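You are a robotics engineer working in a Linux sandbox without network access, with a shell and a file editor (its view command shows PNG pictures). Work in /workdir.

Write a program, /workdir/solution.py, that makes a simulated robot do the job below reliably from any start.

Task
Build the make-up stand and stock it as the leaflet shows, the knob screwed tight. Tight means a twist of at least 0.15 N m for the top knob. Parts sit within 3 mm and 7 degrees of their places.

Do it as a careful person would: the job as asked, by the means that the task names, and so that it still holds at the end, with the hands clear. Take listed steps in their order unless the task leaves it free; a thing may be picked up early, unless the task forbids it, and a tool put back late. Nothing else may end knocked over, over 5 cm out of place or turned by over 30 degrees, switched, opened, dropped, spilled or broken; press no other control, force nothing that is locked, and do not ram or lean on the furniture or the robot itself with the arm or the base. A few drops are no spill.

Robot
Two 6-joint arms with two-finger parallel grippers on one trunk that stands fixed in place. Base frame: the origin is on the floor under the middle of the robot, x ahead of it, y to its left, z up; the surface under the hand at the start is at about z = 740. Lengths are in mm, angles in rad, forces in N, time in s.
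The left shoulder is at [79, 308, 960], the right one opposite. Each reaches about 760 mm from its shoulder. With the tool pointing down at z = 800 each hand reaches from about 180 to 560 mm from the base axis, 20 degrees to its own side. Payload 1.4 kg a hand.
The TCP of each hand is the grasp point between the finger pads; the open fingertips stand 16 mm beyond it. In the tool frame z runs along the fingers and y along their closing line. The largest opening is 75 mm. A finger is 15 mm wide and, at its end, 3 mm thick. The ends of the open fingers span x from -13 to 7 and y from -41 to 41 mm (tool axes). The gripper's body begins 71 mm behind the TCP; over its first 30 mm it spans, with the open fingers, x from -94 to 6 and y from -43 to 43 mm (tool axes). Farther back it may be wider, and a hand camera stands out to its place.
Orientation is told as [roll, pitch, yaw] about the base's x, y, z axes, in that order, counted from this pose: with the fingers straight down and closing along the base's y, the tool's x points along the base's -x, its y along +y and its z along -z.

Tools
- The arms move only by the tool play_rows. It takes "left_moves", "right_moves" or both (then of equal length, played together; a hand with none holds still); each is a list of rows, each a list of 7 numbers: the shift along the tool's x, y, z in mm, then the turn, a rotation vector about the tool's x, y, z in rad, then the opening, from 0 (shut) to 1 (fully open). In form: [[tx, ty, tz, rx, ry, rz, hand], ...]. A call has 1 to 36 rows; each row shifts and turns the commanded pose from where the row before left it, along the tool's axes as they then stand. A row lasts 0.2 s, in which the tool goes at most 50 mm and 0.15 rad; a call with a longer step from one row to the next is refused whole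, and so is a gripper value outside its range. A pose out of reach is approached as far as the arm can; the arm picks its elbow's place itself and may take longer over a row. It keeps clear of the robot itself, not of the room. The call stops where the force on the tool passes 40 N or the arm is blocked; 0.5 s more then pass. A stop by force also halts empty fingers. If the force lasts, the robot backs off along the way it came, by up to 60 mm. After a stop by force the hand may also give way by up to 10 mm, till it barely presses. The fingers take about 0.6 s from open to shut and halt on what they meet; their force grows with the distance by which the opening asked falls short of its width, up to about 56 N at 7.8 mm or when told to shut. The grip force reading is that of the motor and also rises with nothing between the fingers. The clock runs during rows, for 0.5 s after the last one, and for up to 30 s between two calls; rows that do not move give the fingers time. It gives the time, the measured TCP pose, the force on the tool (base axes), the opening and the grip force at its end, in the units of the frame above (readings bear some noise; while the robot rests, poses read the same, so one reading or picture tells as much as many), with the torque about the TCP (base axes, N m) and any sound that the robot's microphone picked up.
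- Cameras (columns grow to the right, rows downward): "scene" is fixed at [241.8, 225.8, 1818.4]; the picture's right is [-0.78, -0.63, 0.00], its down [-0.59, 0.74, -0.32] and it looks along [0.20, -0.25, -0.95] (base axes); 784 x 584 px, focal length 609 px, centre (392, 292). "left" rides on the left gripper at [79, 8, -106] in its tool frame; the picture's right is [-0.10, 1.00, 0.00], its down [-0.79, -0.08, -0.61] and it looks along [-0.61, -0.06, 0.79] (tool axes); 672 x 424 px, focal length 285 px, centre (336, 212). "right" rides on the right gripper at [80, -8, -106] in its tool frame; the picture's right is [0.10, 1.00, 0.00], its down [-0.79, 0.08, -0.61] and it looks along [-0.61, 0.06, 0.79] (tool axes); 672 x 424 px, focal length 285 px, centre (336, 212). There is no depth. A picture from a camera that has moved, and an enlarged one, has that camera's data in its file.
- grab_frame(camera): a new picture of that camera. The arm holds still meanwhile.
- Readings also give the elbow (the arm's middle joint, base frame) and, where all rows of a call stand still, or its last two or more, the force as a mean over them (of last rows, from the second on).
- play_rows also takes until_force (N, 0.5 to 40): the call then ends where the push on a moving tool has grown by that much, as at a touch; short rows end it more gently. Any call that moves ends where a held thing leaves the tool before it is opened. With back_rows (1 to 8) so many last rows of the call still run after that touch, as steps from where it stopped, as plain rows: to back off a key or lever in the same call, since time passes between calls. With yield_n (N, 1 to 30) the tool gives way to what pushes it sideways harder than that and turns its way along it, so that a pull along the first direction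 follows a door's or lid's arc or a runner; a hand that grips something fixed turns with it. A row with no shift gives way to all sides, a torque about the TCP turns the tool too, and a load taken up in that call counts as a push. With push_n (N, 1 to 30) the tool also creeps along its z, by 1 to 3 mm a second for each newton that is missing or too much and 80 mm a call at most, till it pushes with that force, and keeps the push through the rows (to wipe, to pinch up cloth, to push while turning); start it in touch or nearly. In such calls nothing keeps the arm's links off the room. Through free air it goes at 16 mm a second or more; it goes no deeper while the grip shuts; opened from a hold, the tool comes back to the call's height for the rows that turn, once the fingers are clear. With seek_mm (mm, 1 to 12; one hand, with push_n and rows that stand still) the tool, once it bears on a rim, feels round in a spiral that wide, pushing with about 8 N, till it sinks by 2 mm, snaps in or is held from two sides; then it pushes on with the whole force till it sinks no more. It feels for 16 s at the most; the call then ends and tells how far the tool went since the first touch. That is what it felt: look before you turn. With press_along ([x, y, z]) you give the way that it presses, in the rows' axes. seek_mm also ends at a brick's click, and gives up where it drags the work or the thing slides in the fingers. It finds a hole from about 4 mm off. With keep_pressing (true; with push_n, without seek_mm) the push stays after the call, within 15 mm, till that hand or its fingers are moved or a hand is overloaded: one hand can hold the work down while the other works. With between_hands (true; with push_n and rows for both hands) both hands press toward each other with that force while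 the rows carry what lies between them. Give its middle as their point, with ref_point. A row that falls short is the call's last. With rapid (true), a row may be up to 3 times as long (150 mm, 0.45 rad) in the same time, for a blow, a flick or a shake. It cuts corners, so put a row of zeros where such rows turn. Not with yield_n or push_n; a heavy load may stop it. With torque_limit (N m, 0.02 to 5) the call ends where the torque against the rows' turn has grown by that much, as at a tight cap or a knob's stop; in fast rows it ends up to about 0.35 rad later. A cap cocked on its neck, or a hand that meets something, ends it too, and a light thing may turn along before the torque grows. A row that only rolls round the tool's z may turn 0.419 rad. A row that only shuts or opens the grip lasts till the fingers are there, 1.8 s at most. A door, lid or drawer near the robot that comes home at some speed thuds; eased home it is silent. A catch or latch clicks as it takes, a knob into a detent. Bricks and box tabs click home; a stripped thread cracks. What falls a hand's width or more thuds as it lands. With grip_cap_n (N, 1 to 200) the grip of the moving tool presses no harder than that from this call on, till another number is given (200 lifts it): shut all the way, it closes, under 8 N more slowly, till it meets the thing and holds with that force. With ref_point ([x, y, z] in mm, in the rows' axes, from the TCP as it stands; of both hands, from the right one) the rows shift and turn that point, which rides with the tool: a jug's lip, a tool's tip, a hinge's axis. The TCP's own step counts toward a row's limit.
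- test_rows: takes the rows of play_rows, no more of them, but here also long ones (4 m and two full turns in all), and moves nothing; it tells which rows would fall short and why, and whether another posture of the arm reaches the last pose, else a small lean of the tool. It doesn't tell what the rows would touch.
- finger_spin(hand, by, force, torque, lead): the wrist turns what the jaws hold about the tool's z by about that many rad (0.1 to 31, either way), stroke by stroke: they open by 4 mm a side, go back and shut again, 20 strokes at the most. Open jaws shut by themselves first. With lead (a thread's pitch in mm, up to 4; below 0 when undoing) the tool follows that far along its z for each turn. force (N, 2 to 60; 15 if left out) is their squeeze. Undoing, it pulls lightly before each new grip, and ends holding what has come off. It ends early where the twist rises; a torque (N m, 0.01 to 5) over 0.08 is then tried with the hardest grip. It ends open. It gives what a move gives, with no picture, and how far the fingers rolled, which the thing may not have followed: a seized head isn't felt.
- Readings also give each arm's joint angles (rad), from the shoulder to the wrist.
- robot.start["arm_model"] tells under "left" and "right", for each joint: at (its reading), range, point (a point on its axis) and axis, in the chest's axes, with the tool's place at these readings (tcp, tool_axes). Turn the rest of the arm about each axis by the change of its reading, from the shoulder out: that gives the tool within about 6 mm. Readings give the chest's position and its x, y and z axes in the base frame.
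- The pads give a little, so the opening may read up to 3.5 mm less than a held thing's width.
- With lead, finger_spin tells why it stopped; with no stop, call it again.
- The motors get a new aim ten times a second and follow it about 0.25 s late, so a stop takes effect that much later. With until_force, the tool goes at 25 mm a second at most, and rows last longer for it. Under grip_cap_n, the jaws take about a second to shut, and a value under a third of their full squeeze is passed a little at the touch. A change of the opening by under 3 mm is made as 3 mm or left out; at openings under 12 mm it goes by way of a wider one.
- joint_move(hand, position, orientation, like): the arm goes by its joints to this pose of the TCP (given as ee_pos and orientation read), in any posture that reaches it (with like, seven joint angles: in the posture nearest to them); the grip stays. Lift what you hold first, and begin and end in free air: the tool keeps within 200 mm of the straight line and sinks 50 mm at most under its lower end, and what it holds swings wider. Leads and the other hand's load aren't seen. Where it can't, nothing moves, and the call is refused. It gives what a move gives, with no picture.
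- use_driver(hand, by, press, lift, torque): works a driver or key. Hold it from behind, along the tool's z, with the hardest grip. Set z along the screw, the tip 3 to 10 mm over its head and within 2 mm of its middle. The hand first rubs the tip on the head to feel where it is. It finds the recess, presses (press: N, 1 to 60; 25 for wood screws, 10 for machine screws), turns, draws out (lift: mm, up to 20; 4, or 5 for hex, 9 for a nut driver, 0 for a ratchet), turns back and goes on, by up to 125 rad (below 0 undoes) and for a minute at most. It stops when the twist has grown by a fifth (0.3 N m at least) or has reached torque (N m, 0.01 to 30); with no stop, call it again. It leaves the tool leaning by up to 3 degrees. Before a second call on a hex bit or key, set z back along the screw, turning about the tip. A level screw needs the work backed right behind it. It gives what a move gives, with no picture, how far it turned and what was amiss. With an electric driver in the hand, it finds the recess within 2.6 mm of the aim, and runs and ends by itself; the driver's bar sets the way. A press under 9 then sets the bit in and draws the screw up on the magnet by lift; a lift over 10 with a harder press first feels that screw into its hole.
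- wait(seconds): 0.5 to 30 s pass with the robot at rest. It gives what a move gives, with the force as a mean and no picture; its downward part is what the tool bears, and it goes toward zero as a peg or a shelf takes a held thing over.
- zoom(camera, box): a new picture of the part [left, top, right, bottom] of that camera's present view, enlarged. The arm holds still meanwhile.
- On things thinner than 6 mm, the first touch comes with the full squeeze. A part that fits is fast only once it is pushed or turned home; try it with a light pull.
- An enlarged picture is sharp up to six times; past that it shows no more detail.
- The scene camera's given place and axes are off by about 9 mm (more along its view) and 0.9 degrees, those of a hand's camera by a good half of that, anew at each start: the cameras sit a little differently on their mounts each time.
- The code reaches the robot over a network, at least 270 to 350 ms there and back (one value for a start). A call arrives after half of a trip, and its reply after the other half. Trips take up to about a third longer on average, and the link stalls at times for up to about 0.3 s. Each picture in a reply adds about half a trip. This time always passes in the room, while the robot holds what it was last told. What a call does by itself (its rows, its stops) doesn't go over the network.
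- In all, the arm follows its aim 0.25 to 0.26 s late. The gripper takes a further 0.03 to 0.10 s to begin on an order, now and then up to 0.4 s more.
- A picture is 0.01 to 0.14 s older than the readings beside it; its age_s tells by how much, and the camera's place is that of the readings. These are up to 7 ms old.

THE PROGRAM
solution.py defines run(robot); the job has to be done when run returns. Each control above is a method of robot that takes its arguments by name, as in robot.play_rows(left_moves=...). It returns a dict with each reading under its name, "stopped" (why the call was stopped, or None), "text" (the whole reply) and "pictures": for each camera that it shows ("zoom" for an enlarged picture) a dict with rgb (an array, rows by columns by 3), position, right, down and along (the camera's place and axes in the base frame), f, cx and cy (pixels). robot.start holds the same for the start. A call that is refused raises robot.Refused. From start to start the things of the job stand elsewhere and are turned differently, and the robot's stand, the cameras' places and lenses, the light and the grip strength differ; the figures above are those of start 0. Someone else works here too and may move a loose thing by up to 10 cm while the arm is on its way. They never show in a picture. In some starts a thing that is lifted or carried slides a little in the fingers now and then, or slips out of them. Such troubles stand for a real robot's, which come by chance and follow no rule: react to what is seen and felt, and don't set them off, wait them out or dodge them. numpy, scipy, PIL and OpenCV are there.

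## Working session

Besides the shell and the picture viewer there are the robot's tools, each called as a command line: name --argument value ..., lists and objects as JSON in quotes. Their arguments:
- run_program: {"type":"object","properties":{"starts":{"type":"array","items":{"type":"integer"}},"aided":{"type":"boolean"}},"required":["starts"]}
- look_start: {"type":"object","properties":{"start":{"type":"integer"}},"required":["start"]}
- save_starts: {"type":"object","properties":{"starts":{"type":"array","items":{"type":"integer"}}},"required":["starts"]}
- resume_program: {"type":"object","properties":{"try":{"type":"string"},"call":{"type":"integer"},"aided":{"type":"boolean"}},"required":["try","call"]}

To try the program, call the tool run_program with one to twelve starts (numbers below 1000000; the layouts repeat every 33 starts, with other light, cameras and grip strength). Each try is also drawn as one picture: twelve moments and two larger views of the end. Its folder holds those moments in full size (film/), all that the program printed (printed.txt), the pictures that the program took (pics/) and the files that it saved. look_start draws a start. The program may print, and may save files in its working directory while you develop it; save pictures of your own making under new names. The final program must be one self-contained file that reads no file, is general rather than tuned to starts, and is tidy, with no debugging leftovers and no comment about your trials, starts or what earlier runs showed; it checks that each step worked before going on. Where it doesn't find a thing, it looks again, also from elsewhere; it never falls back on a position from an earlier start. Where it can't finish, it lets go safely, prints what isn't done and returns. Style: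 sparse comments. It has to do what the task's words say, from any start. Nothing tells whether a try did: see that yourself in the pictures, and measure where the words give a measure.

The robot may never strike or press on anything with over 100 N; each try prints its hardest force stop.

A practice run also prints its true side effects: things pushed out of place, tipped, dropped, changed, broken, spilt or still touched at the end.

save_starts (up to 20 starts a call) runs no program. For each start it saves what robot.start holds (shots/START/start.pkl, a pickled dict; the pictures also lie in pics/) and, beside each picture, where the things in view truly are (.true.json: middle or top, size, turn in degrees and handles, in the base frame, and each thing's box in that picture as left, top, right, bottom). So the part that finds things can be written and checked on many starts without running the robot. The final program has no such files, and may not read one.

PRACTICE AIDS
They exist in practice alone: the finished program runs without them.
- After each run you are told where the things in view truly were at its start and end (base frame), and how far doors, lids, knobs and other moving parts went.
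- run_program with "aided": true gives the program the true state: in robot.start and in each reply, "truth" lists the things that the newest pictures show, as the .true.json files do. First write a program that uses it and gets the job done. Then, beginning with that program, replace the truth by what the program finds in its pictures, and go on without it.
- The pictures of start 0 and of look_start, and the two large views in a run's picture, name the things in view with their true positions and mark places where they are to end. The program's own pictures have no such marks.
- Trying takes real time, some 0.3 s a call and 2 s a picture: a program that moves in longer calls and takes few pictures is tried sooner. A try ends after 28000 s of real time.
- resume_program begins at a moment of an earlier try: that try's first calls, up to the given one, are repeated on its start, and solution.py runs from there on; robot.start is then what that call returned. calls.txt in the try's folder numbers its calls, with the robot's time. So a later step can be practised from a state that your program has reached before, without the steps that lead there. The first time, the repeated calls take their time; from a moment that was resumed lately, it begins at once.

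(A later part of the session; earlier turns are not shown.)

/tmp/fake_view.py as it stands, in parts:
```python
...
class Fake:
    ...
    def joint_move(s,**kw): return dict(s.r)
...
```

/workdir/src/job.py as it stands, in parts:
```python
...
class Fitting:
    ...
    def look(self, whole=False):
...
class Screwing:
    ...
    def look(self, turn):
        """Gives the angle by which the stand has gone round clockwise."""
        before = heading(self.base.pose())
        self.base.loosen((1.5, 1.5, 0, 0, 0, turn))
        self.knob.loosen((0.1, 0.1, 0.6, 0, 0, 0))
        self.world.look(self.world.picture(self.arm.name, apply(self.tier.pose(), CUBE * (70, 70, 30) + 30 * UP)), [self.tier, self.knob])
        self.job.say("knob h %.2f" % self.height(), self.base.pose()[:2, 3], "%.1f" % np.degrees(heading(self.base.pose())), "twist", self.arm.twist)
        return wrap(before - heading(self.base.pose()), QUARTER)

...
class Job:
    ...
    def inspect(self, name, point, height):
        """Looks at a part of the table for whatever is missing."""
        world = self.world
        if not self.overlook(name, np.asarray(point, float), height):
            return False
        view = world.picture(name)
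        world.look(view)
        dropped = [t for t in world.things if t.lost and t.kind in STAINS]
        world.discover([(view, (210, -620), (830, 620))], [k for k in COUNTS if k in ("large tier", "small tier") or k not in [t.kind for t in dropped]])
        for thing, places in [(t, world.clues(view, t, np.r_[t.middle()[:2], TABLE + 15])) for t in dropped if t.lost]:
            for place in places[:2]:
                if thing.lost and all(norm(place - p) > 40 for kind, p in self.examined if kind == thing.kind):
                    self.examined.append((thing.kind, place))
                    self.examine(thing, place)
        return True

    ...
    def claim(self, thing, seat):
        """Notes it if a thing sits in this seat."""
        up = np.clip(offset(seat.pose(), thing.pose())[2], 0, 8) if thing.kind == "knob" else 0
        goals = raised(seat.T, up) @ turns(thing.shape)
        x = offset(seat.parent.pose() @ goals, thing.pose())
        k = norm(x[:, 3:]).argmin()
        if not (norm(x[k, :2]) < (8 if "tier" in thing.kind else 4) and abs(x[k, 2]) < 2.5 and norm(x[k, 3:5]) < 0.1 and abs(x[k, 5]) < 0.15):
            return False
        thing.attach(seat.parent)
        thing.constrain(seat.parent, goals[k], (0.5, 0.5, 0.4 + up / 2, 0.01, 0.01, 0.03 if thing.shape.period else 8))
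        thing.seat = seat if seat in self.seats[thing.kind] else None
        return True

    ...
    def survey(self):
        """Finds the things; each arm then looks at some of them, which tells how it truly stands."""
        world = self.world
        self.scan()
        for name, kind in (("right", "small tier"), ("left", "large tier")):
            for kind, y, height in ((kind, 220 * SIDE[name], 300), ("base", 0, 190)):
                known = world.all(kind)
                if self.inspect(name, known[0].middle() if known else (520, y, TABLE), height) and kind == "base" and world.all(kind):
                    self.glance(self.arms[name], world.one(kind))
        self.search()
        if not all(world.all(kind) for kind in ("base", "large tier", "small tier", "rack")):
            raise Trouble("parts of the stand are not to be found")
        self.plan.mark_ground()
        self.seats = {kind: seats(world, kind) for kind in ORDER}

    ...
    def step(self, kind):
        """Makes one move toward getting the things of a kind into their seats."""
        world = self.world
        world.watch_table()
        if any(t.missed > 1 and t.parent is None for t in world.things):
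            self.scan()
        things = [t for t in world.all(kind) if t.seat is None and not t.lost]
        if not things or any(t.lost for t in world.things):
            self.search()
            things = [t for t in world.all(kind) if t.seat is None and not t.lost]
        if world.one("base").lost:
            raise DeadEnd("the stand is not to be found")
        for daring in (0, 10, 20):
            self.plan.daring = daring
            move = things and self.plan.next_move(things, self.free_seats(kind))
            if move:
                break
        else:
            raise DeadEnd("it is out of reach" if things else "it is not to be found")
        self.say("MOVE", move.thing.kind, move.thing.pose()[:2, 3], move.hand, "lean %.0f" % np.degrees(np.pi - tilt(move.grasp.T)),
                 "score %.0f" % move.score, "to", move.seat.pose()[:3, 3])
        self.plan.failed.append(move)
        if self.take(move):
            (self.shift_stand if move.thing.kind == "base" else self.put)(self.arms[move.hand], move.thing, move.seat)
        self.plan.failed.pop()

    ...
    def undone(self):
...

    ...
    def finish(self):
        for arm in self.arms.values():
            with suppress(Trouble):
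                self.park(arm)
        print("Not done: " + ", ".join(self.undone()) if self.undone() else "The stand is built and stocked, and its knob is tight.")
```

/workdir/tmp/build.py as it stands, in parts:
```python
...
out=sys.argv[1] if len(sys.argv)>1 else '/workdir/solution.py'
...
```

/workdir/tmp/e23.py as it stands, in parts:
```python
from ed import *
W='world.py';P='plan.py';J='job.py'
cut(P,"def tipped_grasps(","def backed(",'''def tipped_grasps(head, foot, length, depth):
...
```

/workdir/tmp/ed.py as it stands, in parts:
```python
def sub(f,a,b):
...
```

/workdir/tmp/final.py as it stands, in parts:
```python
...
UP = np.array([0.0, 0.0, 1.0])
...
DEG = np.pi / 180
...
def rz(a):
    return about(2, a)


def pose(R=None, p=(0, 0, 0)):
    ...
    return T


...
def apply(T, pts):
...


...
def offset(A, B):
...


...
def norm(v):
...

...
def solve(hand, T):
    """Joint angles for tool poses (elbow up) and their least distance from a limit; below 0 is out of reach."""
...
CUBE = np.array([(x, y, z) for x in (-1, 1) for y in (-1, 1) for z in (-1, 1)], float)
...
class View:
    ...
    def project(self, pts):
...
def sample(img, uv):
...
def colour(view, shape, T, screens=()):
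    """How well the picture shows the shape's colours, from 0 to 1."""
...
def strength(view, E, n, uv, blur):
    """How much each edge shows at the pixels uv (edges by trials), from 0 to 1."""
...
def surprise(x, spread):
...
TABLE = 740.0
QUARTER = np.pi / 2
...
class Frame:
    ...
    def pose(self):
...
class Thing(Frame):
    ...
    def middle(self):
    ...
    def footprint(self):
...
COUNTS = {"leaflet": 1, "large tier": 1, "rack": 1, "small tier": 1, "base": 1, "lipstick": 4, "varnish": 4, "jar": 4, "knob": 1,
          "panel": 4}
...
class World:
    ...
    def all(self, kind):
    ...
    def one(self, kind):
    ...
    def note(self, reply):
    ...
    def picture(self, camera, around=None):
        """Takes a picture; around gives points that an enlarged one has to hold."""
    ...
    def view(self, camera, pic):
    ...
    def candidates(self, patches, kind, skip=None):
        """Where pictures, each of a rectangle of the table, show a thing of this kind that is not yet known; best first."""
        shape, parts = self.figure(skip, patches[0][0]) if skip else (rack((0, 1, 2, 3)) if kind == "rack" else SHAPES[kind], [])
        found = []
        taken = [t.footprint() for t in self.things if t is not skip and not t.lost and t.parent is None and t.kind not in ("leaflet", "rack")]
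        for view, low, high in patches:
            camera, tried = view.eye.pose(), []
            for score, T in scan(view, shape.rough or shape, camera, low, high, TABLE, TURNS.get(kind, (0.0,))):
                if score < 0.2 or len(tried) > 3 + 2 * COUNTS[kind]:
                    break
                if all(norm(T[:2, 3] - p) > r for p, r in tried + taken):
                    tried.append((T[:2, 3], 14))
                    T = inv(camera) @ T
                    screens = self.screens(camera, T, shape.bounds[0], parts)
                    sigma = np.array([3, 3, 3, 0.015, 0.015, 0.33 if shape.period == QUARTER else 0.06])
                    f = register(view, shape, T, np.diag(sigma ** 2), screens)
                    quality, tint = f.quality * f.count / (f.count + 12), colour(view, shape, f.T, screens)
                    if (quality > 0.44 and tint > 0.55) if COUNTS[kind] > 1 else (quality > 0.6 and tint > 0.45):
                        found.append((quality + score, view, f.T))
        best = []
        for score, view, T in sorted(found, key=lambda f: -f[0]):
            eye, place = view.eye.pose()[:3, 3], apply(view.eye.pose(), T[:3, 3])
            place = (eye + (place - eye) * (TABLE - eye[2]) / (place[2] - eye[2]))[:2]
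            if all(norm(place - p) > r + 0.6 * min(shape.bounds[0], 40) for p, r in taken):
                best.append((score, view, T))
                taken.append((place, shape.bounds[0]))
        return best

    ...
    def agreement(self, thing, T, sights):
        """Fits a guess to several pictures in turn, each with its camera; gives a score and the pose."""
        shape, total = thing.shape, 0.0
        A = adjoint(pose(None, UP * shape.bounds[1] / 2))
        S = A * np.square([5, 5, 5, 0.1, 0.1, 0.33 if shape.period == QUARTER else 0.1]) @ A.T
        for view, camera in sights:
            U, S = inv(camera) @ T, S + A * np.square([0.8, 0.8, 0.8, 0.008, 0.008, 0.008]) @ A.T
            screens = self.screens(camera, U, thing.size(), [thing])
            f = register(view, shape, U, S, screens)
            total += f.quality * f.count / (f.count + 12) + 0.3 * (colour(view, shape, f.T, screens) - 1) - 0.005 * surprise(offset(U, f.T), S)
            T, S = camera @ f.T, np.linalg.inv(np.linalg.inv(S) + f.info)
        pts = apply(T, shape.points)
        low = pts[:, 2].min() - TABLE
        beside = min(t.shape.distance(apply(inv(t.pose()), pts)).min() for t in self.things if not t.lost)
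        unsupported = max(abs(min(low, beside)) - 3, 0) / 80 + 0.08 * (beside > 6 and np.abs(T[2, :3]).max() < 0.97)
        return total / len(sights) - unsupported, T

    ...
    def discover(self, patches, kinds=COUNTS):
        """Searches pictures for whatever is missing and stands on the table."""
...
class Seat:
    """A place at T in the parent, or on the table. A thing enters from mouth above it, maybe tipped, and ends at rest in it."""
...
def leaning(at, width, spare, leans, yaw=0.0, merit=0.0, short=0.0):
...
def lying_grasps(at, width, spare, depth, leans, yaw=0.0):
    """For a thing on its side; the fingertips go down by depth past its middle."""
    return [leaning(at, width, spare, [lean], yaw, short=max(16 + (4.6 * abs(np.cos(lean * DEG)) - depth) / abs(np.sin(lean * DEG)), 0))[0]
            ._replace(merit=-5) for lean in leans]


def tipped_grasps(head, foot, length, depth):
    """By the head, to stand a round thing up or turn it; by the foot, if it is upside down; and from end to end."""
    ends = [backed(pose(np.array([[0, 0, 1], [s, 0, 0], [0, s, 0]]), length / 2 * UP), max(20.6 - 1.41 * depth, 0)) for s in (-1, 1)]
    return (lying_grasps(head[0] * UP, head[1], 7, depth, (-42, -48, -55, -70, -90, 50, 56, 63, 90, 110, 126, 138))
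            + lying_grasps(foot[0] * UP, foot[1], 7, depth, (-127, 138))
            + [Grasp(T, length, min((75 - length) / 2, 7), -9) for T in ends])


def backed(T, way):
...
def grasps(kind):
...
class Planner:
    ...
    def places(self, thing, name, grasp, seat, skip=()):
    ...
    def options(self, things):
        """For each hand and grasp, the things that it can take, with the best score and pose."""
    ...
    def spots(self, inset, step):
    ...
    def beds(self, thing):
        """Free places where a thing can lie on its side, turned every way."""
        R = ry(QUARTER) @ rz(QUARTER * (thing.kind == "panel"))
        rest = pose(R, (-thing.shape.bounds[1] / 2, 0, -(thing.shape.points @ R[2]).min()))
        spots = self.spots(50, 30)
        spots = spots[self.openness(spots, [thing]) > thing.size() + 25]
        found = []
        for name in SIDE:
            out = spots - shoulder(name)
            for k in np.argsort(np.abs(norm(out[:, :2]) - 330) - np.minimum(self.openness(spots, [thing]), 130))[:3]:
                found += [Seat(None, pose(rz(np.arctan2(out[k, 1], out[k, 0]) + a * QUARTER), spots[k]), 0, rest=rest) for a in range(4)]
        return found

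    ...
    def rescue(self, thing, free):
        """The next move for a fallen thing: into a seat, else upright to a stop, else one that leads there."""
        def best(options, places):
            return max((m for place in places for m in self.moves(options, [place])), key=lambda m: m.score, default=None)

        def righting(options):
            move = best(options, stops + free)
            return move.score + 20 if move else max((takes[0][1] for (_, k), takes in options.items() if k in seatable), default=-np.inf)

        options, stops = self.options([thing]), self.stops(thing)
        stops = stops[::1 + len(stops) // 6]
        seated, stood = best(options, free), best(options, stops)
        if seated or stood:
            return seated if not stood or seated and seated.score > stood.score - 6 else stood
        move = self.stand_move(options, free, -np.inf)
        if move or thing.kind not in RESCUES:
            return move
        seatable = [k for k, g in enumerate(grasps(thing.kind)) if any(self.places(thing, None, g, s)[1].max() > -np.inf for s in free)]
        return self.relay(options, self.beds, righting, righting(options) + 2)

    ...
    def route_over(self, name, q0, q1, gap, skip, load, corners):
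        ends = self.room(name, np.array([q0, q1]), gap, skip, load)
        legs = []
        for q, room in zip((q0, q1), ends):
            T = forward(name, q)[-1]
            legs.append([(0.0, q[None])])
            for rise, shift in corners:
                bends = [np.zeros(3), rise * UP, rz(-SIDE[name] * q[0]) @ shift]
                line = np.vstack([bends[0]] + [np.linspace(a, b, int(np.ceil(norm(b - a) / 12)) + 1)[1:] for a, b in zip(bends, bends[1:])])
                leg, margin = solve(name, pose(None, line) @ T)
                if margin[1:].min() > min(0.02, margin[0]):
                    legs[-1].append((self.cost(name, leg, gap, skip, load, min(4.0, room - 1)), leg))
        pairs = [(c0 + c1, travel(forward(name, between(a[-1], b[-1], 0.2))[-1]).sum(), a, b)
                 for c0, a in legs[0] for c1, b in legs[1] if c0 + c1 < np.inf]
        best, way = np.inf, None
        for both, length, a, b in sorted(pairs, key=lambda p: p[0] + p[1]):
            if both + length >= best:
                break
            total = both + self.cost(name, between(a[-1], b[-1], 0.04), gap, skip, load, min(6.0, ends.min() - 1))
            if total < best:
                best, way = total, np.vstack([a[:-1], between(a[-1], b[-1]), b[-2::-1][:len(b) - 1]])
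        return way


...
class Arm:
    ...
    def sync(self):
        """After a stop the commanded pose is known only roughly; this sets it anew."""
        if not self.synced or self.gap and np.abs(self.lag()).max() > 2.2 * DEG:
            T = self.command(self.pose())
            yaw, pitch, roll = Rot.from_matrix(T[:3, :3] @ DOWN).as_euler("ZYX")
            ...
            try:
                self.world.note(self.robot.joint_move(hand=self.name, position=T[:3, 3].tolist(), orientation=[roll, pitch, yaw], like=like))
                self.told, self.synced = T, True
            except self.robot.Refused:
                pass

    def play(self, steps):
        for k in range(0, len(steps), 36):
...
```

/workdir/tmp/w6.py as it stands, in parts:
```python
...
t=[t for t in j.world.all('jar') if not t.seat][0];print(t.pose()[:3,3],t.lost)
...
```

```bash
cd /workdir; cat src/vis.py
```

```text
from copy import copy
from functools import cached_property, lru_cache
from itertools import permutations

import cv2
import numpy as np
from kin import *

CHANNELS = {"light": (1 / 3, 1 / 3, 1 / 3), "green": (-1, 2, -1), "red": (1.2, -1.2, 0), "gold": (0.6, 0.6, -1.2),
            "mint": (-2.2, 2.2, 0)}
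NAMES = list(CHANNELS)
CUBE = np.array([(x, y, z) for x in (-1, 1) for y in (-1, 1) for z in (-1, 1)], float)
# Ranges of brightness, red over green and green over blue.
TINTS = {"white": ((1.15, 9), (-0.1, 0.1), (-0.1, 0.1)), "pink": ((0.25, 9), (0.09, 0.6), (-0.1, 0.16)),
         "red": ((0, 1.2), (0.5, 9), (-0.2, 0.18)), "navy": ((0, 0.6), (-0.25, 0.15), (-9, -0.05)),
         "gold": ((0.2, 9), (0.04, 0.45), (0.17, 9)), "green": ((0.15, 9), (-9, -0.07), (0.03, 9))}


class View:
    """One picture with its lens; T is the camera's given pose, mask marks what the robot hides."""

    def __init__(self, pic, white=None):
        self.rgb = np.asarray(pic["rgb"])
        self.h, self.w = self.rgb.shape[:2]
        self.f = float(pic["f"])
        self.c = np.array([pic["cx"], pic["cy"]], float) - 0.5
        axes = np.array([pic["right"], pic["down"], pic["along"]], float).T
        self.T = pose(Rot.from_matrix(axes).as_matrix(), pic["position"])
        self.mask = np.zeros((self.h, self.w), np.uint8)
        img = self.rgb.astype(np.float32)
        if white is None:
            px = img[::4, ::4].reshape(-1, 3)
            px = px[px.sum(1) >= np.median(px.sum(1))]
            white = np.median(px / (px.mean(1, keepdims=True) + 1), 0) + 1e-3
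        self.white = white
        self.img = img / np.float32(white)
        small = cv2.resize(self.img.mean(2), None, fx=0.125, fy=0.125, interpolation=cv2.INTER_AREA)
        self.level = cv2.resize(cv2.GaussianBlur(small, (0, 0), 2.5), (self.w, self.h)) + 10
        self.grey = np.median(small) + 1
        self.cache = {}

    def project(self, pts):
        pts = np.asarray(pts, float)
        return pts[..., :2] / np.maximum(pts[..., 2:], 1.0) * self.f + self.c

    def ray(self, uv):
        uv = np.asarray(uv, float)
        return np.concatenate([(uv - self.c) / self.f, np.ones(uv.shape[:-1] + (1,))], -1)

    def shows(self, pts, margin=3, masked=True):
        u, v = self.project(pts).T
        ok = (pts[:, 2] > 15) & (u > margin) & (v > margin) & (u < self.w - 1 - margin) & (v < self.h - 1 - margin)
        if masked:
            ok[ok] = self.mask[v[ok].round().astype(int), u[ok].round().astype(int)] == 0
        return ok

    def cover(self, pts, grow):
        """Masks the hull of these points, widened by grow mm."""
        pts = pts[pts[:, 2] > 10]
        if len(pts) > 2:
            hull = cv2.convexHull(np.clip(self.project(pts), -9000, 9000).astype(np.int32))
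            cv2.fillConvexPoly(self.mask, hull, 1)
            cv2.polylines(self.mask, [hull], True, 1, int(2 * grow * self.f / np.median(pts[:, 2])) + 3)

    def bared(self, pts):
        """A copy in which the hull of these points is not masked."""
        view = copy(self)
        view.mask = cv2.fillConvexPoly(self.mask.copy(), cv2.convexHull(np.clip(self.project(pts), -9000, 9000).round().astype(np.int32)), 0)
        return view

    def blot(self, pts, radii):
        for (u, v), z, r in zip(np.clip(self.project(pts), -9000, 9000), pts[:, 2], radii):
            if z > r + 5:
                cv2.circle(self.mask, (int(u), int(v)), int(r * self.f / z) + 1, 1, -1)

    def tinted(self, pixels, tint):
        r, g, b = np.moveaxis(pixels, -1, 0)
        mean = (r + g + b) / 3
        values = (mean / self.grey, (r - g) / (mean + 8), (g - b) / (mean + 8))
        return np.all([(lo < v) & (v < hi) for v, (lo, hi) in zip(values, TINTS[tint])], 0)

    def stains(self, tint, known):
        """Middles and areas of the patches of a colour, outside the hulls of the known sets of points."""
        blank = copy(self)
        blank.mask = self.mask.copy()
        for pts in known:
            blank.cover(pts, 2)
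        found = np.uint8(self.tinted(cv2.GaussianBlur(self.img, (0, 0), 1.2), tint) & (blank.mask == 0))
        found = cv2.morphologyEx(cv2.morphologyEx(found, cv2.MORPH_OPEN, np.ones((3, 3))), cv2.MORPH_CLOSE, np.ones((11, 11)))
        _, _, stats, middles = cv2.connectedComponentsWithStats(found)
        return zip(middles[1:], stats[1:, cv2.CC_STAT_AREA])

    def slopes(self, k, blur):
        if (k, blur) not in self.cache:
            img = self.img @ np.float32(CHANNELS[NAMES[k]])
            img = cv2.GaussianBlur(np.maximum(img, 0) if NAMES[k] == "mint" else img, (0, 0), blur)
            self.cache[k, blur] = cv2.merge(
                [cv2.Sobel(img, cv2.CV_32F, *d) * (blur * 2.5 / 8) / self.level for d in ((1, 0), (0, 1))])
        return self.cache[k, blur]


def sample(img, uv):
    uv = uv.astype(np.float32)
    return cv2.remap(img, uv[..., 0], uv[..., 1], cv2.INTER_LINEAR, borderMode=cv2.BORDER_CONSTANT)


def table(n, *cols):
    return np.hstack([np.broadcast_to(np.atleast_2d(c), (n, np.atleast_2d(c).shape[1])) for c in cols]).astype(float)


class Shape:
    """Solids, and edges across which a colour channel falls (sign 1), rises (-1) or just changes (0)."""

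    def __init__(self, channel="light", sign=1, period=None, soft=0.0):
        self.tubes, self.boxes, self.flanks, self.ridges = [], [], [], []
        self.marks, self.corners = np.zeros((0, 11)), np.zeros((0, 15))
        self.period, self.soft, self.rough, self.patches = period, soft, None, []
        self.ink(channel, sign)

    def ink(self, channel, sign=1):
        self.pen = (NAMES.index(channel), sign)

    def edge(self, pts, along, out, face, fillet):
        """With a second face, the edge counts only where it forms the outline."""
        if face is None:
            self.marks = np.vstack([self.marks, table(len(pts), pts, along, out, self.pen)])
        else:
            self.corners = np.vstack([self.corners, table(len(pts), pts, along, out, self.pen, face, fillet)])

    def circle(self, r, z, out=1, face=None, fillet=0.0, at=(0, 0), n=None):
        n = n or int(np.clip(r * 1.5, 24, 90))
        a = (np.arange(n) + 0.5) * 2 * np.pi / n
        u = np.c_[np.cos(a), np.sin(a), 0 * a]
        self.edge(u * r + (*at, z), np.cross(UP, u), u * out if np.isscalar(out) else out + 1e-3 * u,
                  face and face * UP, fillet)

    def line(self, a, b, out, n=5, face=None, fillet=0.0):
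        a, b = np.asarray(a, float), np.asarray(b, float)
        t = np.linspace(0.12, 0.88, n)[:, None]
        self.edge(a + t * (b - a), (b - a) / norm(b - a), out, face, fillet)

    def ridge(self, at, z0, z1, n):
        """An upright edge between two faces; it counts where both are seen."""
        self.ridges.append(table(n, at + np.linspace(z0, z1, n)[:, None] * UP, UP, at / norm(at), self.pen))

    def square(self, half, z, out=1):
        for k in range(4):
            R = rz(k * np.pi / 2)
            self.line(R @ (half, -half, z), R @ (half, half, z), R[:, 0] * out, 7)

    def tube(self, r, z0, z1, bore=0.0, at=(0, 0)):
        self.tubes.append((*at, z0, z1, r, bore))

    def cup(self, r, z, bore, at=(0, 0)):
        self.tube(r, 0, z, bore, at)
        self.circle(r, z, at=at)
        self.circle(bore, z, -1, at=at)

    def drum(self, r, z0, z1, foot=None, head=None, n=10):
        """A round solid with its flanks, and the outline of each end for which a fillet is given."""
        self.tube(r, z0, z1)
        self.flanks.append((z0 + 0.12 * (z1 - z0), z1 - 0.12 * (z1 - z0), r, self.pen, n))
        for z, face, fillet in ((z0, -1, foot), (z1, 1, head)):
            if fillet is not None:
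                self.circle(r, z, face=face, fillet=fillet, n=max(28, int(r * 1.5)))

    def box(self, middle, half, R=None):
        self.boxes.append((pose(R, middle), np.asarray(half, float)))

    def block(self, middle, half, fillet=0.0, gap=5.0, foot=True):
        """A box with its outline."""
        self.box(middle, half)
        E = np.eye(3)
        for i, j, k in ((0, 1, 2), (1, 2, 0), (2, 0, 1)):
            for a, b in ((1, 1), (1, -1), (-1, 1), (-1, -1)):
                p = middle + a * half[j] * E[j] + b * half[k] * E[k]
                if foot or p[2] >= middle[2]:
                    self.line(p - half[i] * E[i], p + half[i] * E[i], a * E[j], max(3, int(2 * half[i] / gap + 0.3)),
                              b * E[k], fillet)

    def patch(self, tint, r, z0, z1=None):
        """Colour of a round side from z0 to z1, or of a level top at z0."""
        u = rz(np.arange(16) * np.pi / 8)[:, :, 0]
        if z1 is None:
            self.patches.append((tint, np.vstack([u * r, u * r / 2]) + z0 * UP, np.tile(UP, (32, 1))))
        else:
            self.patches.append((tint, np.vstack([u * r + z * UP for z in np.linspace(z0, z1, 4)]), np.tile(u, (4, 1))))

    @cached_property
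    def bounds(self):
        """Radius and height of an upright cylinder that holds the solids."""
        rims = [(np.hypot(x, y) + r, z1) for x, y, _, z1, r, _ in self.tubes]
        for T, half in self.boxes:
            rims += [(np.hypot(x, y), z) for x, y, z in apply(T, CUBE * half)]
        return np.max(rims, 0)

    @cached_property
    def points(self):
        return np.vstack([self.marks[:, :3], self.corners[:, :3]])

    @cached_property
    def skin(self):
        pts = self.points[np.linspace(0, len(self.points) - 1, 50).astype(int)]
        return np.vstack([pts, pts * (1, 1, 0)])

    def outline(self, eye):
        """Rows of point, direction, outward, channel and sign as seen from eye, and which of them exist."""
        C = self.corners
        a, b, fillet = C[:, 6:9], C[:, 11:14], C[:, 14:]
        n = np.cross(C[:, 3:6], eye - C[:, :3] + fillet * (a + b))
        n *= np.sign((n * (a + b)).sum(1, keepdims=True)) / (norm(n)[:, None] + 1e-9)
        rows = [self.marks, np.c_[C[:, :3] + fillet * (n - a - b), C[:, 3:6], n, C[:, 9:11]]]
        for z0, z1, r, pen, count in self.flanks:
            for side in (-1, 1):
                turn = np.arctan2(eye[1], eye[0]) + side * np.arccos(min(r / (np.hypot(*eye[:2]) + 1e-9), 1.0))
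                u = rz(turn)[:, 0]
                rows.append(table(count, u * r + np.linspace(z0, z1, count)[:, None] * UP, UP, u, pen))
        rows += [ridge for ridge in self.ridges if ridge[0, 6:8] @ eye[:2] > 0.8 * norm(eye[:2])]
        E = np.vstack(rows)
        real = np.ones(len(E), bool)
        real[len(self.marks):][:len(C)] = np.minimum((n * a).sum(1), (n * b).sum(1)) > 0
        return E, real

    def hides(self, pts, eye, grow=0.0):
        d = eye - pts
        length = norm(d)
        d = d / length[:, None]
        d = np.where(np.abs(d) < 1e-9, 1e-9, d)
        hit = np.zeros(len(pts), bool)
        for T, half in self.boxes:
            p, v = (pts - T[:3, 3]) @ T[:3, :3], d @ T[:3, :3] + 1e-12
            a, b = (-half - grow - p) / v, (half + grow - p) / v
            hit |= np.minimum(np.maximum(a, b).min(1), length) - np.maximum(np.minimum(a, b).max(1), 0) > 0.4
        flat = d[:, 0] ** 2 + d[:, 1] ** 2
        for x, y, z0, z1, r, bore in self.tubes:
            p = pts[:, :2] - (x, y)
            mid = -(p * d[:, :2]).sum(1) / flat
            miss = (p * p).sum(1) - mid ** 2 * flat
            a, b = (z0 - grow - pts[:, 2]) / d[:, 2], (z1 + grow - pts[:, 2]) / d[:, 2]
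            lo, hi = np.maximum(np.minimum(a, b), 0), np.minimum(np.maximum(a, b), length)

            def chord(radius):
                w = np.sqrt(np.maximum(radius ** 2 - miss, 0) / flat)
                return np.maximum(np.minimum(hi, mid + w) - np.maximum(lo, mid - w), 0)

            hit |= chord(r + grow - 0.15) - (chord(bore - grow) if bore else 0) > 0.4
        return hit

    def distance(self, pts):
        """Signed distance from the solids."""
        best = np.full(len(pts), np.inf)
        gaps = [np.abs((pts - T[:3, 3]) @ T[:3, :3]) - half for T, half in self.boxes]
        for x, y, z0, z1, r, bore in self.tubes:
            rho = np.hypot(pts[:, 0] - x, pts[:, 1] - y)
            gaps.append(np.c_[np.maximum(rho - r, bore - rho if bore else -r), np.maximum(z0 - pts[:, 2], pts[:, 2] - z1)])
        for g in gaps:
            best = np.minimum(best, norm(np.maximum(g, 0)) + np.minimum(g.max(1), 0))
        return best


def seen_edges(view, shape, T, screens=()):
    """Edges of a shape at T (camera axes) that nothing hides."""
    eye = inv(T)[:3, 3]
    E, real = shape.outline(eye)
    E = E[real & view.shows(apply(T, E[:, :3]))]
    E = E[~shape.hides(E[:, :3], eye, -shape.soft)]
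    for other, U, grow in screens:
        if len(E):
            E = E[~other.hides(apply(inv(U) @ T, E[:, :3]), inv(U)[:3, 3], grow)]
    return E


def colour(view, shape, T, screens=()):
    """How well the picture shows the shape's colours, from 0 to 1."""
    eye, shares = inv(T)[:3, 3], []
    for tint, pts, out in shape.patches:
        P = apply(T, pts)
        ok = view.shows(P) & (((eye - pts) * out).sum(1) > 0.25 * norm(eye - pts)) & ~shape.hides(pts, eye, -1.0)
        for other, U, grow in screens:
            ok &= ~other.hides(apply(inv(U), P), inv(U)[:3, 3], grow)
        if ok.sum() >= 4:
            shares.append(view.tinted(sample(view.img, view.project(P[ok])[:, None]), tint).mean())
    return np.mean(shares) if shares else 0.5 if shape.patches else 1.0


def in_picture(view, E, T):
    P = apply(T, E[:, :3])
    uv = view.project(P)
    along = view.project(P + 0.1 * E[:, 3:6] @ T[:3, :3].T) - uv
    out = view.project(P + 0.1 * E[:, 6:9] @ T[:3, :3].T) - uv
    n = np.c_[-along[:, 1], along[:, 0]] / (norm(along)[:, None] + 1e-9)
    return P, uv, n * np.where((n * out).sum(1) < 0, -1, 1)[:, None]


def strength(view, E, n, uv, blur):
    """How much each edge shows at the pixels uv (edges by trials), from 0 to 1."""
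    out = np.zeros(uv.shape[:2], np.float32)
    for k in np.unique(E[:, 9]).astype(int):
        m = E[:, 9] == k
        g = sample(view.slopes(k, blur), uv[m])
        nx, ny, sign = (a.astype(np.float32)[:, None] for a in (n[m, 0], n[m, 1], E[m, 10]))
        fall = -(g[..., 0] * nx + g[..., 1] * ny)
        fall = np.where(sign == 0, np.abs(fall), np.maximum(fall * sign, 0))
        fall *= (fall ** 2 / (g[..., 0] ** 2 + g[..., 1] ** 2 + 1e-6)) ** 2
        out[m] = fall / (fall + 0.12)
    return out


def match(view, E, T, reach, blur):
    """For each edge the offset of the best nearby step in the picture along its normal, and its weight."""
    P, uv, n = in_picture(view, E, T)
    step = blur * 0.7
    s = np.arange(-np.ceil(reach / step) - 1, np.ceil(reach / step) + 2) * step
    g = strength(view, E, n, uv[:, None] + n[:, None] * s[:, None], blur)
    a, b, c = g[:, :-2], g[:, 1:-1], g[:, 2:]
    peak = np.where((b >= a) & (b > c), b, 0) * np.exp(-(s[1:-1] / reach) ** 2)
    i, k = np.arange(len(E)), peak.argmax(1)
    a, b, c = a[i, k], b[i, k], c[i, k]
    off = s[1:-1][k] + step * np.clip(0.5 * (a - c) / np.minimum(a - 2 * b + c, -1e-9), -0.5, 0.5)
    return P, uv, n, off, np.where(peak[i, k] > 0.05, b, 0)


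def pixel_rates(view, pts, T, n):
    """Pixels along n by which points of a shape move for each unit of its twist."""
    P = apply(T, pts)
    J = np.c_[n, -(n * P[:, :2]).sum(1) / P[:, 2]] * (view.f / P[:, 2:]) @ T[:3, :3]
    return np.c_[J, np.cross(pts, J)]


Fit = namedtuple("Fit", "T quality count info")


def fit(view, shape, T, prior, spread, screens=(), reaches=(5, 3, 2, 2)):
    """Pose of a shape (camera axes) from its edges; spread is the prior's covariance. All edges may lie a bit outward."""
    W = np.zeros((7, 7))
    W[:6, :6], W[6, 6] = np.linalg.inv(spread), (0.25 + 0.1 * view.f / T[2, 3]) ** -2
    swell = 0.0
    for reach in reaches:
        E = seen_edges(view, shape, T, screens)
        if not len(E):
            return Fit(T, 0.0, 0, np.zeros((6, 6)))
        P, uv, n, off, w = match(view, E, T, reach, 1.0 if reach <= 4 else 1.6)
        goal = uv + n * off[:, None]
        for _ in range(3):
            r = ((goal - view.project(apply(T, E[:, :3]))) * n).sum(1) - swell
            J = np.c_[pixel_rates(view, E[:, :3], T, n), np.ones(len(E))]
            k = w / (1 + (r / (0.4 * reach)) ** 2) ** 2 / (0.4 * reach) ** 2
            H = J.T @ (J * k[:, None]) + W
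            step = np.linalg.solve(H, J.T @ (k * r) + W @ np.r_[offset(T, prior), -swell])
            T, swell = nudge(T, step[:6]), swell + step[6]
    good = (np.abs(r) < 1.2 + 0.15 * view.f / P[:, 2]) & (w > 0.15)
    return Fit(T, good.mean(), len(good), (H - W)[:6, :6] - np.outer(H[6, :6], H[6, :6]) / H[6, 6])


def search(view, shape, poses, reach, screens=(), step=2.0, most=200):
    """Slides each pose over the picture by up to reach pixels; gives (score, pose), best first."""
    s = np.arange(-np.ceil(reach / step), np.ceil(reach / step) + 1) * step
    shifts = np.stack(np.meshgrid(s, s), -1).reshape(-1, 2)
    results = []
    for T in poses:
        E = seen_edges(view, shape, T, screens)
        if len(E) < 8:
            continue
        E = E[np.linspace(0, len(E) - 1, min(len(E), most)).astype(int)]
        P, uv, n = in_picture(view, E, T)
        score = strength(view, E, n, uv[:, None] + shifts, max(1.0, 0.6 * step)).sum(0) / (len(E) + 6)
        k = score.argmax()
        centre = P.mean(0)
        moved = T.copy()
        moved[:3, 3] += view.ray(view.project(centre) + shifts[k]) * centre[2] - centre
        results.append((float(score[k]), moved))
    return sorted(results, key=lambda r: -r[0])


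def register(view, shape, prior, spread, screens=(), grain=2.0):
    """Fits a shape after trying out the shifts, and the two other motions, that its spread allows."""
    E = seen_edges(view, shape, prior, screens)
    if len(E) < 10:
        return Fit(prior, 0.0, 0, np.zeros((6, 6)))
    values, axes = np.linalg.eigh(spread)
    L = axes * np.sqrt(np.maximum(values, 0))
    _, _, n = in_picture(view, E, prior)
    du, dv = (pixel_rates(view, E[:, :3], prior, np.tile(e, (len(E), 1))) @ L for e in np.eye(2))
    reach = 3 * max(norm(du.mean(0)), norm(dv.mean(0)))
    _, sizes, ways = np.linalg.svd((n[:, :1] * (du - du.mean(0)) + n[:, 1:] * (dv - dv.mean(0))) / np.sqrt(len(E)), False)
    counts = np.minimum((2.5 * sizes[:2] / (1.5 * grain) + 0.3).astype(int), (8, 2))
    starts = [prior]
    if reach > 4 or counts.any():
        grid = np.stack(np.meshgrid(*(np.arange(-k, k + 1) * 2.5 / (k + 0.5) for k in counts)), -1).reshape(-1, 2)
        found = search(view, shape, nudge(prior, grid @ ways[:2] @ L.T), min(reach, 120), screens, max(grain, reach / 22))
        starts = [T for score, T in found[:3] if score > 0.85 * found[0][0]] or starts
    if shape.ridges:
        steps = min(int(2.5 * np.sqrt(spread[5, 5]) / 0.13 + 0.5), 6)
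        starts = starts[0] @ pose(rz(np.arange(-steps, steps + 1) * 0.13))
    fits = [fit(view, shape, T, prior, spread, screens, (7, 5, 3, 2, 2) if reach > 20 else (5, 3, 2, 2)) for T in starts]
    return max(fits, key=lambda f: f.quality - 0.004 * surprise(offset(prior, f.T), spread))


def surprise(x, spread):
    return x @ np.linalg.solve(spread, x)


def scan(view, shape, camera, low, high, z, yaws=(0.0,), step=2.0, most=90):
    """Tries a shape all over a level rectangle; gives (score, pose in the world), best first."""
    V, results = inv(camera), []
    blocks = [(np.asarray(low, float), np.asarray(high, float))]
    while blocks:
        low, high = blocks.pop()
        middle = np.r_[(low + high) / 2, z]
        far = norm(middle - camera[:3, 3])
        k = (high - low).argmax()
        if high[k] - low[k] > max(0.16 * far, 30):
            blocks += [(low, np.where(np.arange(2) == k, middle[:2], high)), (np.where(np.arange(2) == k, middle[:2], low), high)]
            continue
        pitch = max(step * far / view.f, 2.0)
        xs, ys = (np.arange(a + pitch / 2, b + pitch / 2, pitch) for a, b in zip(low, high))
        grid = np.stack(np.meshgrid(xs, ys, [z], indexing="ij"), -1).reshape(-1, 3)
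        shifts = ((grid - middle) @ V[:3, :3].T).astype(np.float32)
        for yaw in yaws:
            T = V @ pose(rz(yaw), middle)
            E, real = shape.outline(inv(T)[:3, 3])
            E = E[real & (apply(T, E[:, :3])[:, 2] > 20)]
            E = E[~shape.hides(E[:, :3], inv(T)[:3, 3], -shape.soft)]
            if len(E) < 8 or not view.shows(apply(T, E[:, :3]), -60, False).any():
                continue
            E = E[np.linspace(0, len(E) - 1, min(len(E), most)).astype(int)]
            P, _, n = in_picture(view, E, T)
            uv = view.project(P[:, None] + shifts)
            clear = sample(1 - view.mask, uv)
            score = (strength(view, E, n, uv, min(round(0.6 * pitch * view.f / far, 0), 3.0)) * clear).sum(0) / (0.7 * clear.sum(0) + 0.3 * len(E))
            score = score.reshape(len(xs), len(ys)).astype(np.float32)
            peaks = np.flatnonzero(score >= cv2.dilate(score, np.ones((7, 7), np.uint8)))
            for i in peaks[np.argsort(-score.flat[peaks])][:4]:
                results.append((float(score.flat[i]), pose(rz(yaw), grid[i])))
    return sorted(results, key=lambda r: -r[0])
```

```bash
cd /workdir; cat src/shapes.py
```

```text
from vis import *

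TABLE = 740.0
QUARTER = np.pi / 2


def large_tier(detail=True):
    s = Shape(period=QUARTER if detail else None)
    s.tube(88, 0, 4)
    s.cup(88, 20, 84)
    if not detail:
        return s
    s.rough = large_tier(False)
    s.box((0, 0, 10), (13, 13, 10))
    s.square(12.8, 20.3)
    s.square(6.4, 20.3, -1)
    for k in range(4):
        R = rz(k * QUARTER)
        s.cup(23.1, 9, 20.15, (R @ rz(np.pi / 4) @ (56, 0, 0))[:2])
        for a, b in ((13, 26.2), (67.7, 84)):
            for side in (-1, 1):
                s.box(R @ ((a + b) / 2, side * 4.7, 9), ((b - a) / 2, 1.8, 9), R)
                s.line(R @ (a, side * 6.6, 20.4), R @ (b, side * 6.6, 20.4), R[:, 1] * side, 4)
                s.line(R @ (a, side * 2.9, 17.9), R @ (b, side * 2.9, 17.9), -R[:, 1] * side, 4)
    return s


def small_tier(detail=True):
    s = Shape(period=QUARTER if detail else None)
    s.tube(73, 0, 4)
    s.circle(73, 4)
    if not detail:
        return s
    s.rough = small_tier(False)
    s.box((0, 0, 13), (14, 14, 13))
    s.square(13.9, 26)
    s.square(6.3, 26, -1)
    for k in range(8):
        r, bore = (14.3, 11.0) if k % 2 else (17.85, 14.5)
        s.cup(r, 17.5, bore, (rz(k * np.pi / 4) @ (53, 0, 0))[:2])
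    return s


def base(detail=True):
    s = Shape("light", 0, QUARTER if detail else None, soft=0.6)
    s.drum(65, 0, 12, foot=1, head=1, n=3)
    s.ink("gold")
    s.drum(3.9, 118, 132, head=1, n=6)
    s.patch("gold", 6, 25, 110)
    if detail:
        s.rough = base(False)
        s.block(np.array((0, 0, 65)), (5.8, 5.8, 53), 0.5, 3)
        s.ink("light", 0)
        for k in range(8):
            s.ridge(rz(k // 2 * QUARTER) @ ((6, 5.1, 0) if k % 2 else (5.1, 6, 0)), 25, 112, 20)
    else:
        s.drum(7, 12, 118, n=40)
    return s


def jar():
    s = Shape("red", soft=1)
    s.drum(19.3, 0, 24.3, foot=2)
    s.circle(19.6, 24.3, UP)
    s.ink("light")
    s.drum(19.55, 24.3, 38, head=2, n=5)
    s.circle(18.9, 37.6, n=20)
    s.patch("white", 15, 38)
    s.patch("pink", 19.3, 6, 20)
    return s


def varnish():
    s = Shape("red", soft=1)
    s.drum(13.3, 0, 34, foot=2, head=3)
    s.circle(8.3, 35.4, UP)
    s.ink("light", 0)
    s.drum(8.2, 34, 68, head=1, n=7)
    s.patch("white", 5, 68)
    s.patch("red", 13.3, 18, 31)
    s.patch("red", 11.5, 34.5)
    return s


def lipstick():
    s = Shape("light", -1, soft=1)
    s.drum(10.05, 0, 72, foot=1, head=1.5, n=18)
    s.ink("gold")
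    s.circle(10.2, 23.1, -UP)
    s.circle(10.2, 28.9, UP)
    s.patch("navy", 10, 36, 66)
    s.patch("navy", 7, 72)
    return s


def knob():
    s = Shape("gold", soft=1)
    s.drum(10.7, 0, 17, foot=0.5, n=6)
    s.drum(14.2, 17, 30, head=2.5, n=6)
    s.patch("gold", 14.2, 19, 27)
    s.patch("gold", 10, 30)
    return s


def panel():
    s = Shape("green", period=np.pi, soft=0.6)
    s.block(38 * UP, (34.55, 2.4, 38), 1)
    return s


@lru_cache
def edge_on(x, z, ends_only=False):
    """A panel seen from the corner at the signs x and z. Only its short edges tell its length; the nearest one shines."""
    s = panel()
    s.corners = s.corners[(np.abs(s.corners[:, 4]) < 0.5) & (not ends_only)]
    s.ink("mint")
    for a, b in ((x, -z), (-x, z)):
        s.line((34.55 * a, -2, 38 + 38 * b), (34.55 * a, 2, 38 + 38 * b), (a, 0, 0), 10, b * UP, 1)
    s.ink("light", -1)
    s.line((34.55 * x, -2, 38 + 37.45 * z), (34.55 * x, 2, 38 + 37.45 * z), z * UP, 11)
    return s


RACK_SLOTS = [pose(None, (0, 38 * (k - 1.5), 8)) for k in range(4)]


@lru_cache
def rack(full=(), ends=()):
    """With panels in the full slots. The given ends of the rails show against the table."""
    s = Shape("gold", period=np.pi, soft=0.6)
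    s.block(4 * UP, (29.8, 70, 4), 0.5)
    for y in (slot[1, 3] + side * 6.1 for slot in RACK_SLOTS for side in (-1, 1)):
        s.box((0, y, 11), (30, 2.7, 11))
        s.ink("light")
        for out in (-1, 1):
            s.line((-30, y + 2.7 * out, 22), (30, y + 2.7 * out, 22), (0, out, 0), 6)
        s.ink("gold")
        for x in ends:
            s.line((30 * x, y - 2.7, 22), (30 * x, y + 2.7, 22), (x, 0, 0), 2, UP, 0.5)
            for out in (-1, 1):
                s.line((30 * x, y + 2.7 * out, 14), (30 * x, y + 2.7 * out, 22), (x, 0, 0), 2, (0, out, 0), 0.5)
    s.ink("green")
    for k in full:
        s.block(RACK_SLOTS[k][:3, 3] + 38 * UP, (34.55, 2.4, 38), 1, foot=False)
    return s


def leaflet():
    s = Shape("light", 1, 2 * np.pi)
    R = ry(0.455)
    s.box(R @ (10, 0, 152), (10, 208, 156), R)
    s.line((0, -270, 0), (0, 270, 0), -R[:, 2], 40)
    s.ink("light", 0)
    for side in (-1, 1):
        s.line(R @ (0, side * 204, -30), R @ (0, side * 204, 330), (0, side, 0), 25)
    return s


SHAPES = {"large tier": large_tier(), "small tier": small_tier(), "base": base(), "jar": jar(), "varnish": varnish(),
          "lipstick": lipstick(), "knob": knob(), "panel": panel(), "rack": rack(), "leaflet": leaflet()}

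# One finger, along the tool's z: thickness, and x of the back edge. The front edge stays near x = 7.
FINGER_Z = np.array([-66, -50, -40, -30, -22, -15, -8, 0, 7, 13, 16.0])
FINGER_THICK = np.array([26, 20.56, 16.54, 12.47, 9.21, 6.36, 5.08, 3.75, 2.55, 1.6, 1.5])
FINGER_BACK = np.array([-94, -64, -51, -42.4, -36, -30.4, -24.8, -18.45, -12.3, -7, -4.0])


def finger_outline(gap):
    s = Shape("light", -1)
    for side in (-1, 1):
        front = np.c_[7.2 - 0.012 * FINGER_Z, side * (gap / 2 + FINGER_THICK), FINGER_Z][1:-1]
        back = np.c_[FINGER_BACK, side * (gap / 2 + np.maximum(-FINGER_Z, 0) / 26), FINGER_Z][3:-1]
        for pts, out in ((front, (0, side, 0)), (back, (-1, 0, 0))):
            for a, b in zip(pts, pts[1:]):
                s.line(a, b, out, 4)
        s.line((4.6, side * (gap / 2 + 0.3), 16), (4.6, side * (gap / 2 + 1.3), 16), UP, 6)
    return s


def finger_hulls(gap):
    """Convex pieces of the gripper as its own camera sees it."""
    hulls = [np.array([(x, y, z) for x in (8, -90) for y in (-45, 45) for z in (-58, -100)], float)]
    for side in (-1, 1):
        for part in (slice(0, 6), slice(5, 11)):
            z, t, back = FINGER_Z[part], FINGER_THICK[part], FINGER_BACK[part]
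            front = np.where(z > 14, 4.6, 7.5)
            hulls.append(np.vstack([np.c_[x, side * (gap / 2 + y), z] for x, y in ((front, 0 * t), (front, t), (back, 0 * t))]))
    return hulls


@lru_cache(64)
def gripper_balls(gap):
    """Rows of place and radius that fill the fingers, the gripper's body and its camera."""
    z = np.r_[16, 13, 10, 7, 4:-31:-4, -34:-67:-6]
    thick, back = np.interp(z, FINGER_Z, FINGER_THICK), np.interp(z, FINGER_Z, FINGER_BACK)
    rows = []
    for zk, t, b in zip(z, thick, back):
        for x in np.linspace(b, 7 if zk < 14 else 4.6, 3 if zk > 0 else 5):
            rows += [(x, side * (gap / 2 + y), zk, 0) for side in (-1, 1) for y in ((t,) if t < 3 else (0, t))]
    rows += [(x, side * (gap / 2 + y), -57, 4) for x in (-92, -80, -68) for y in (4, 18) for side in (-1, 1)]
    rows += [(x, y, zk, 14) for x in np.linspace(-82, -6, 5) for y in np.linspace(-40, 40, 5) for zk in (-76, -95)]
    rows += [(x, y, -118, 9) for x in range(10, 75, 12) for y in (-6, 6)]
    rows += [(*p, 5) for p in apply(pose(ry(-0.66), (87, 0, -115)), np.mgrid[-1:2, -1:2, -1:2].reshape(3, -1).T * (8, 16, 8))]
    return np.array(rows, float)


# For each link, rows of place and radius.
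LINK_BALLS = {1: [(0, 0, z, 52) for z in np.linspace(-20, UPPER, 7)],
              2: [(x, 0, min(x, 60), 44) for x in np.linspace(0, 245, 8)],
              3: [(20, 0, 20, 40), (74, 0, 55, 40), (74, 0, 0, 40)],
              5: [(30, 0, 0, 38), (60, 0, 0, 42)]}


def link_balls(frames):
    return (np.concatenate([apply(frames[k], np.array(b)[:, :3]) for k, b in LINK_BALLS.items()], -2),
            np.array([row[3] for b in LINK_BALLS.values() for row in b], float))
```

```bash
cd /workdir; cat > tmp/e1.py <<'E'
from ed import *
sub('vis.py','''        view = copy(self)
        view.mask = cv2.fillConvexPoly(self.mask.copy(), cv2.convexHull(np.clip(self.project(pts), -9000, 9000).round().astype(np.int32)), 0)
''','''        view, uv = copy(self), np.clip(self.project(pts), -9000, 9000).round().astype(np.int32)
        view.mask = cv2.fillConvexPoly(self.mask.copy(), cv2.convexHull(uv), 0)
''')
sub('vis.py','''            clear = sample(1 - view.mask, uv)
            score = (strength(view, E, n, uv, min(round(0.6 * pitch * view.f / far, 0), 3.0)) * clear).sum(0) / (0.7 * clear.sum(0) + 0.3 * len(E))
''','''            clear, blur = sample(1 - view.mask, uv), min(round(0.6 * pitch * view.f / far, 0), 3.0)
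            score = (strength(view, E, n, uv, blur) * clear).sum(0) / (0.7 * clear.sum(0) + 0.3 * len(E))
''')
sub('world.py','''        taken = [t.footprint() for t in self.things if t is not skip and not t.lost and t.parent is None and t.kind not in ("leaflet", "rack")]
''','''        taken = [t.footprint() for t in self.things
                 if t is not skip and not t.lost and t.parent is None and t.kind not in ("leaflet", "rack")]
''')
sub('world.py','''            total += f.quality * f.count / (f.count + 12) + 0.3 * (colour(view, shape, f.T, screens) - 1) - 0.005 * surprise(offset(U, f.T), S)
''','''            total += f.quality * f.count / (f.count + 12) + 0.3 * (colour(view, shape, f.T, screens) - 1)
            total -= 0.005 * surprise(offset(U, f.T), S)
''')
sub('plan.py','''    return [leaning(at, width, spare, [lean], yaw, short=max(16 + (4.6 * abs(np.cos(lean * DEG)) - depth) / abs(np.sin(lean * DEG)), 0))[0]
            ._replace(merit=-5) for lean in leans]
''','''    shorts = [max(16 + (4.6 * abs(np.cos(lean * DEG)) - depth) / abs(np.sin(lean * DEG)), 0) for lean in leans]
    return [leaning(at, width, spare, [lean], yaw, short=short)[0]._replace(merit=-5) for lean, short in zip(leans, shorts)]
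''')
sub('plan.py','''    ends = [backed(pose(np.array([[0, 0, 1], [s, 0, 0], [0, s, 0]]), length / 2 * UP), max(20.6 - 1.41 * depth, 0)) for s in (-1, 1)]
''','''    short = max(20.6 - 1.41 * depth, 0)
    ends = [backed(pose(np.array([[0, 0, 1], [s, 0, 0], [0, s, 0]]), length / 2 * UP), short) for s in (-1, 1)]
''')
sub('plan.py','''                found += [Seat(None, pose(rz(np.arctan2(out[k, 1], out[k, 0]) + a * QUARTER), spots[k]), 0, rest=rest) for a in range(4)]
''','''                headings = np.arctan2(out[k, 1], out[k, 0]) + np.arange(4) * QUARTER
                found += [Seat(None, pose(rz(a), spots[k]), 0, rest=rest) for a in headings]
''')
sub('plan.py','''            return move.score + 20 if move else max((takes[0][1] for (_, k), takes in options.items() if k in seatable), default=-np.inf)
''','''            if move:
                return move.score + 20
            return max((takes[0][1] for (_, k), takes in options.items() if k in seatable), default=-np.inf)
''')
sub('plan.py','''        seatable = [k for k, g in enumerate(grasps(thing.kind)) if any(self.places(thing, None, g, s)[1].max() > -np.inf for s in free)]
''','''        seatable = [k for k, grasp in enumerate(grasps(thing.kind))
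                    if any(self.places(thing, None, grasp, seat)[1].max() > -np.inf for seat in free)]
''')
sub('plan.py','''                line = np.vstack([bends[0]] + [np.linspace(a, b, int(np.ceil(norm(b - a) / 12)) + 1)[1:] for a, b in zip(bends, bends[1:])])
                leg, margin = solve(name, pose(None, line) @ T)
''','''                lines = [np.linspace(a, b, int(np.ceil(norm(b - a) / 12)) + 1)[1:] for a, b in zip(bends, bends[1:])]
                leg, margin = solve(name, pose(None, np.vstack([bends[0]] + lines)) @ T)
''')
sub('arm.py','''            try:
                self.world.note(self.robot.joint_move(hand=self.name, position=T[:3, 3].tolist(), orientation=[roll, pitch, yaw], like=like))
                self.told, self.synced = T, True
            except self.robot.Refused:
                pass
''','''            with suppress(self.robot.Refused):
                reply = self.robot.joint_move(hand=self.name, position=T[:3, 3].tolist(), orientation=[roll, pitch, yaw], like=like)
                self.world.note(reply)
                self.told, self.synced = T, True
''')
sub('job.py','''        self.world.look(self.world.picture(self.arm.name, apply(self.tier.pose(), CUBE * (70, 70, 30) + 30 * UP)), [self.tier, self.knob])
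''','''        view = self.world.picture(self.arm.name, apply(self.tier.pose(), CUBE * (70, 70, 30) + 30 * UP))
        self.world.look(view, [self.tier, self.knob])
''')
sub('job.py','''        world.discover([(view, (210, -620), (830, 620))], [k for k in COUNTS if k in ("large tier", "small tier") or k not in [t.kind for t in dropped]])
''','''        upright = [kind for kind in COUNTS if "tier" in kind or all(t.kind != kind for t in dropped)]
        world.discover([(view, (210, -620), (830, 620))], upright)
''')
sub('job.py','''        if not (norm(x[k, :2]) < (8 if "tier" in thing.kind else 4) and abs(x[k, 2]) < 2.5 and norm(x[k, 3:5]) < 0.1 and abs(x[k, 5]) < 0.15):
''','''        placed = norm(x[k, :2]) < (8 if "tier" in thing.kind else 4) and abs(x[k, 2]) < 2.5
        if not (placed and norm(x[k, 3:5]) < 0.1 and abs(x[k, 5]) < 0.15):
''')
sub('job.py','''                known = world.all(kind)
                if self.inspect(name, known[0].middle() if known else (520, y, TABLE), height) and kind == "base" and world.all(kind):
''','''                point = world.one(kind).middle() if world.all(kind) else (520, y, TABLE)
                if self.inspect(name, point, height) and kind == "base" and world.all(kind):
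''')
sub('job.py','''        print("Not done: " + ", ".join(self.undone()) if self.undone() else "The stand is built and stocked, and its knob is tight.")
''','''        undone = ", ".join(self.undone())
        print("Not done: " + undone if undone else "The stand is built and stocked, and its knob is tight.")
''')
E
PYTHONPATH=/workdir/tmp python tmp/e1.py; python tmp/build.py tmp/final.py; cd tmp; OMP_NUM_THREADS=1 python w6.py | head -4; cp stub.py ../solution.py
```

```text
dups []
2551 lines; long: []
[212.2 445.5 740. ] False
0 0 None 0.0
0 10 ('jar', 'left', 30, np.float64(0.0), array([418.3,  93.3, 758. ]), np.float64(-83.0955295421176)) 0.1
0 20 ('jar', 'left', 31, np.float64(0.0), array([418.3,  93.3, 758. ]), np.float64(-95.0955294562959)) 0.2
```

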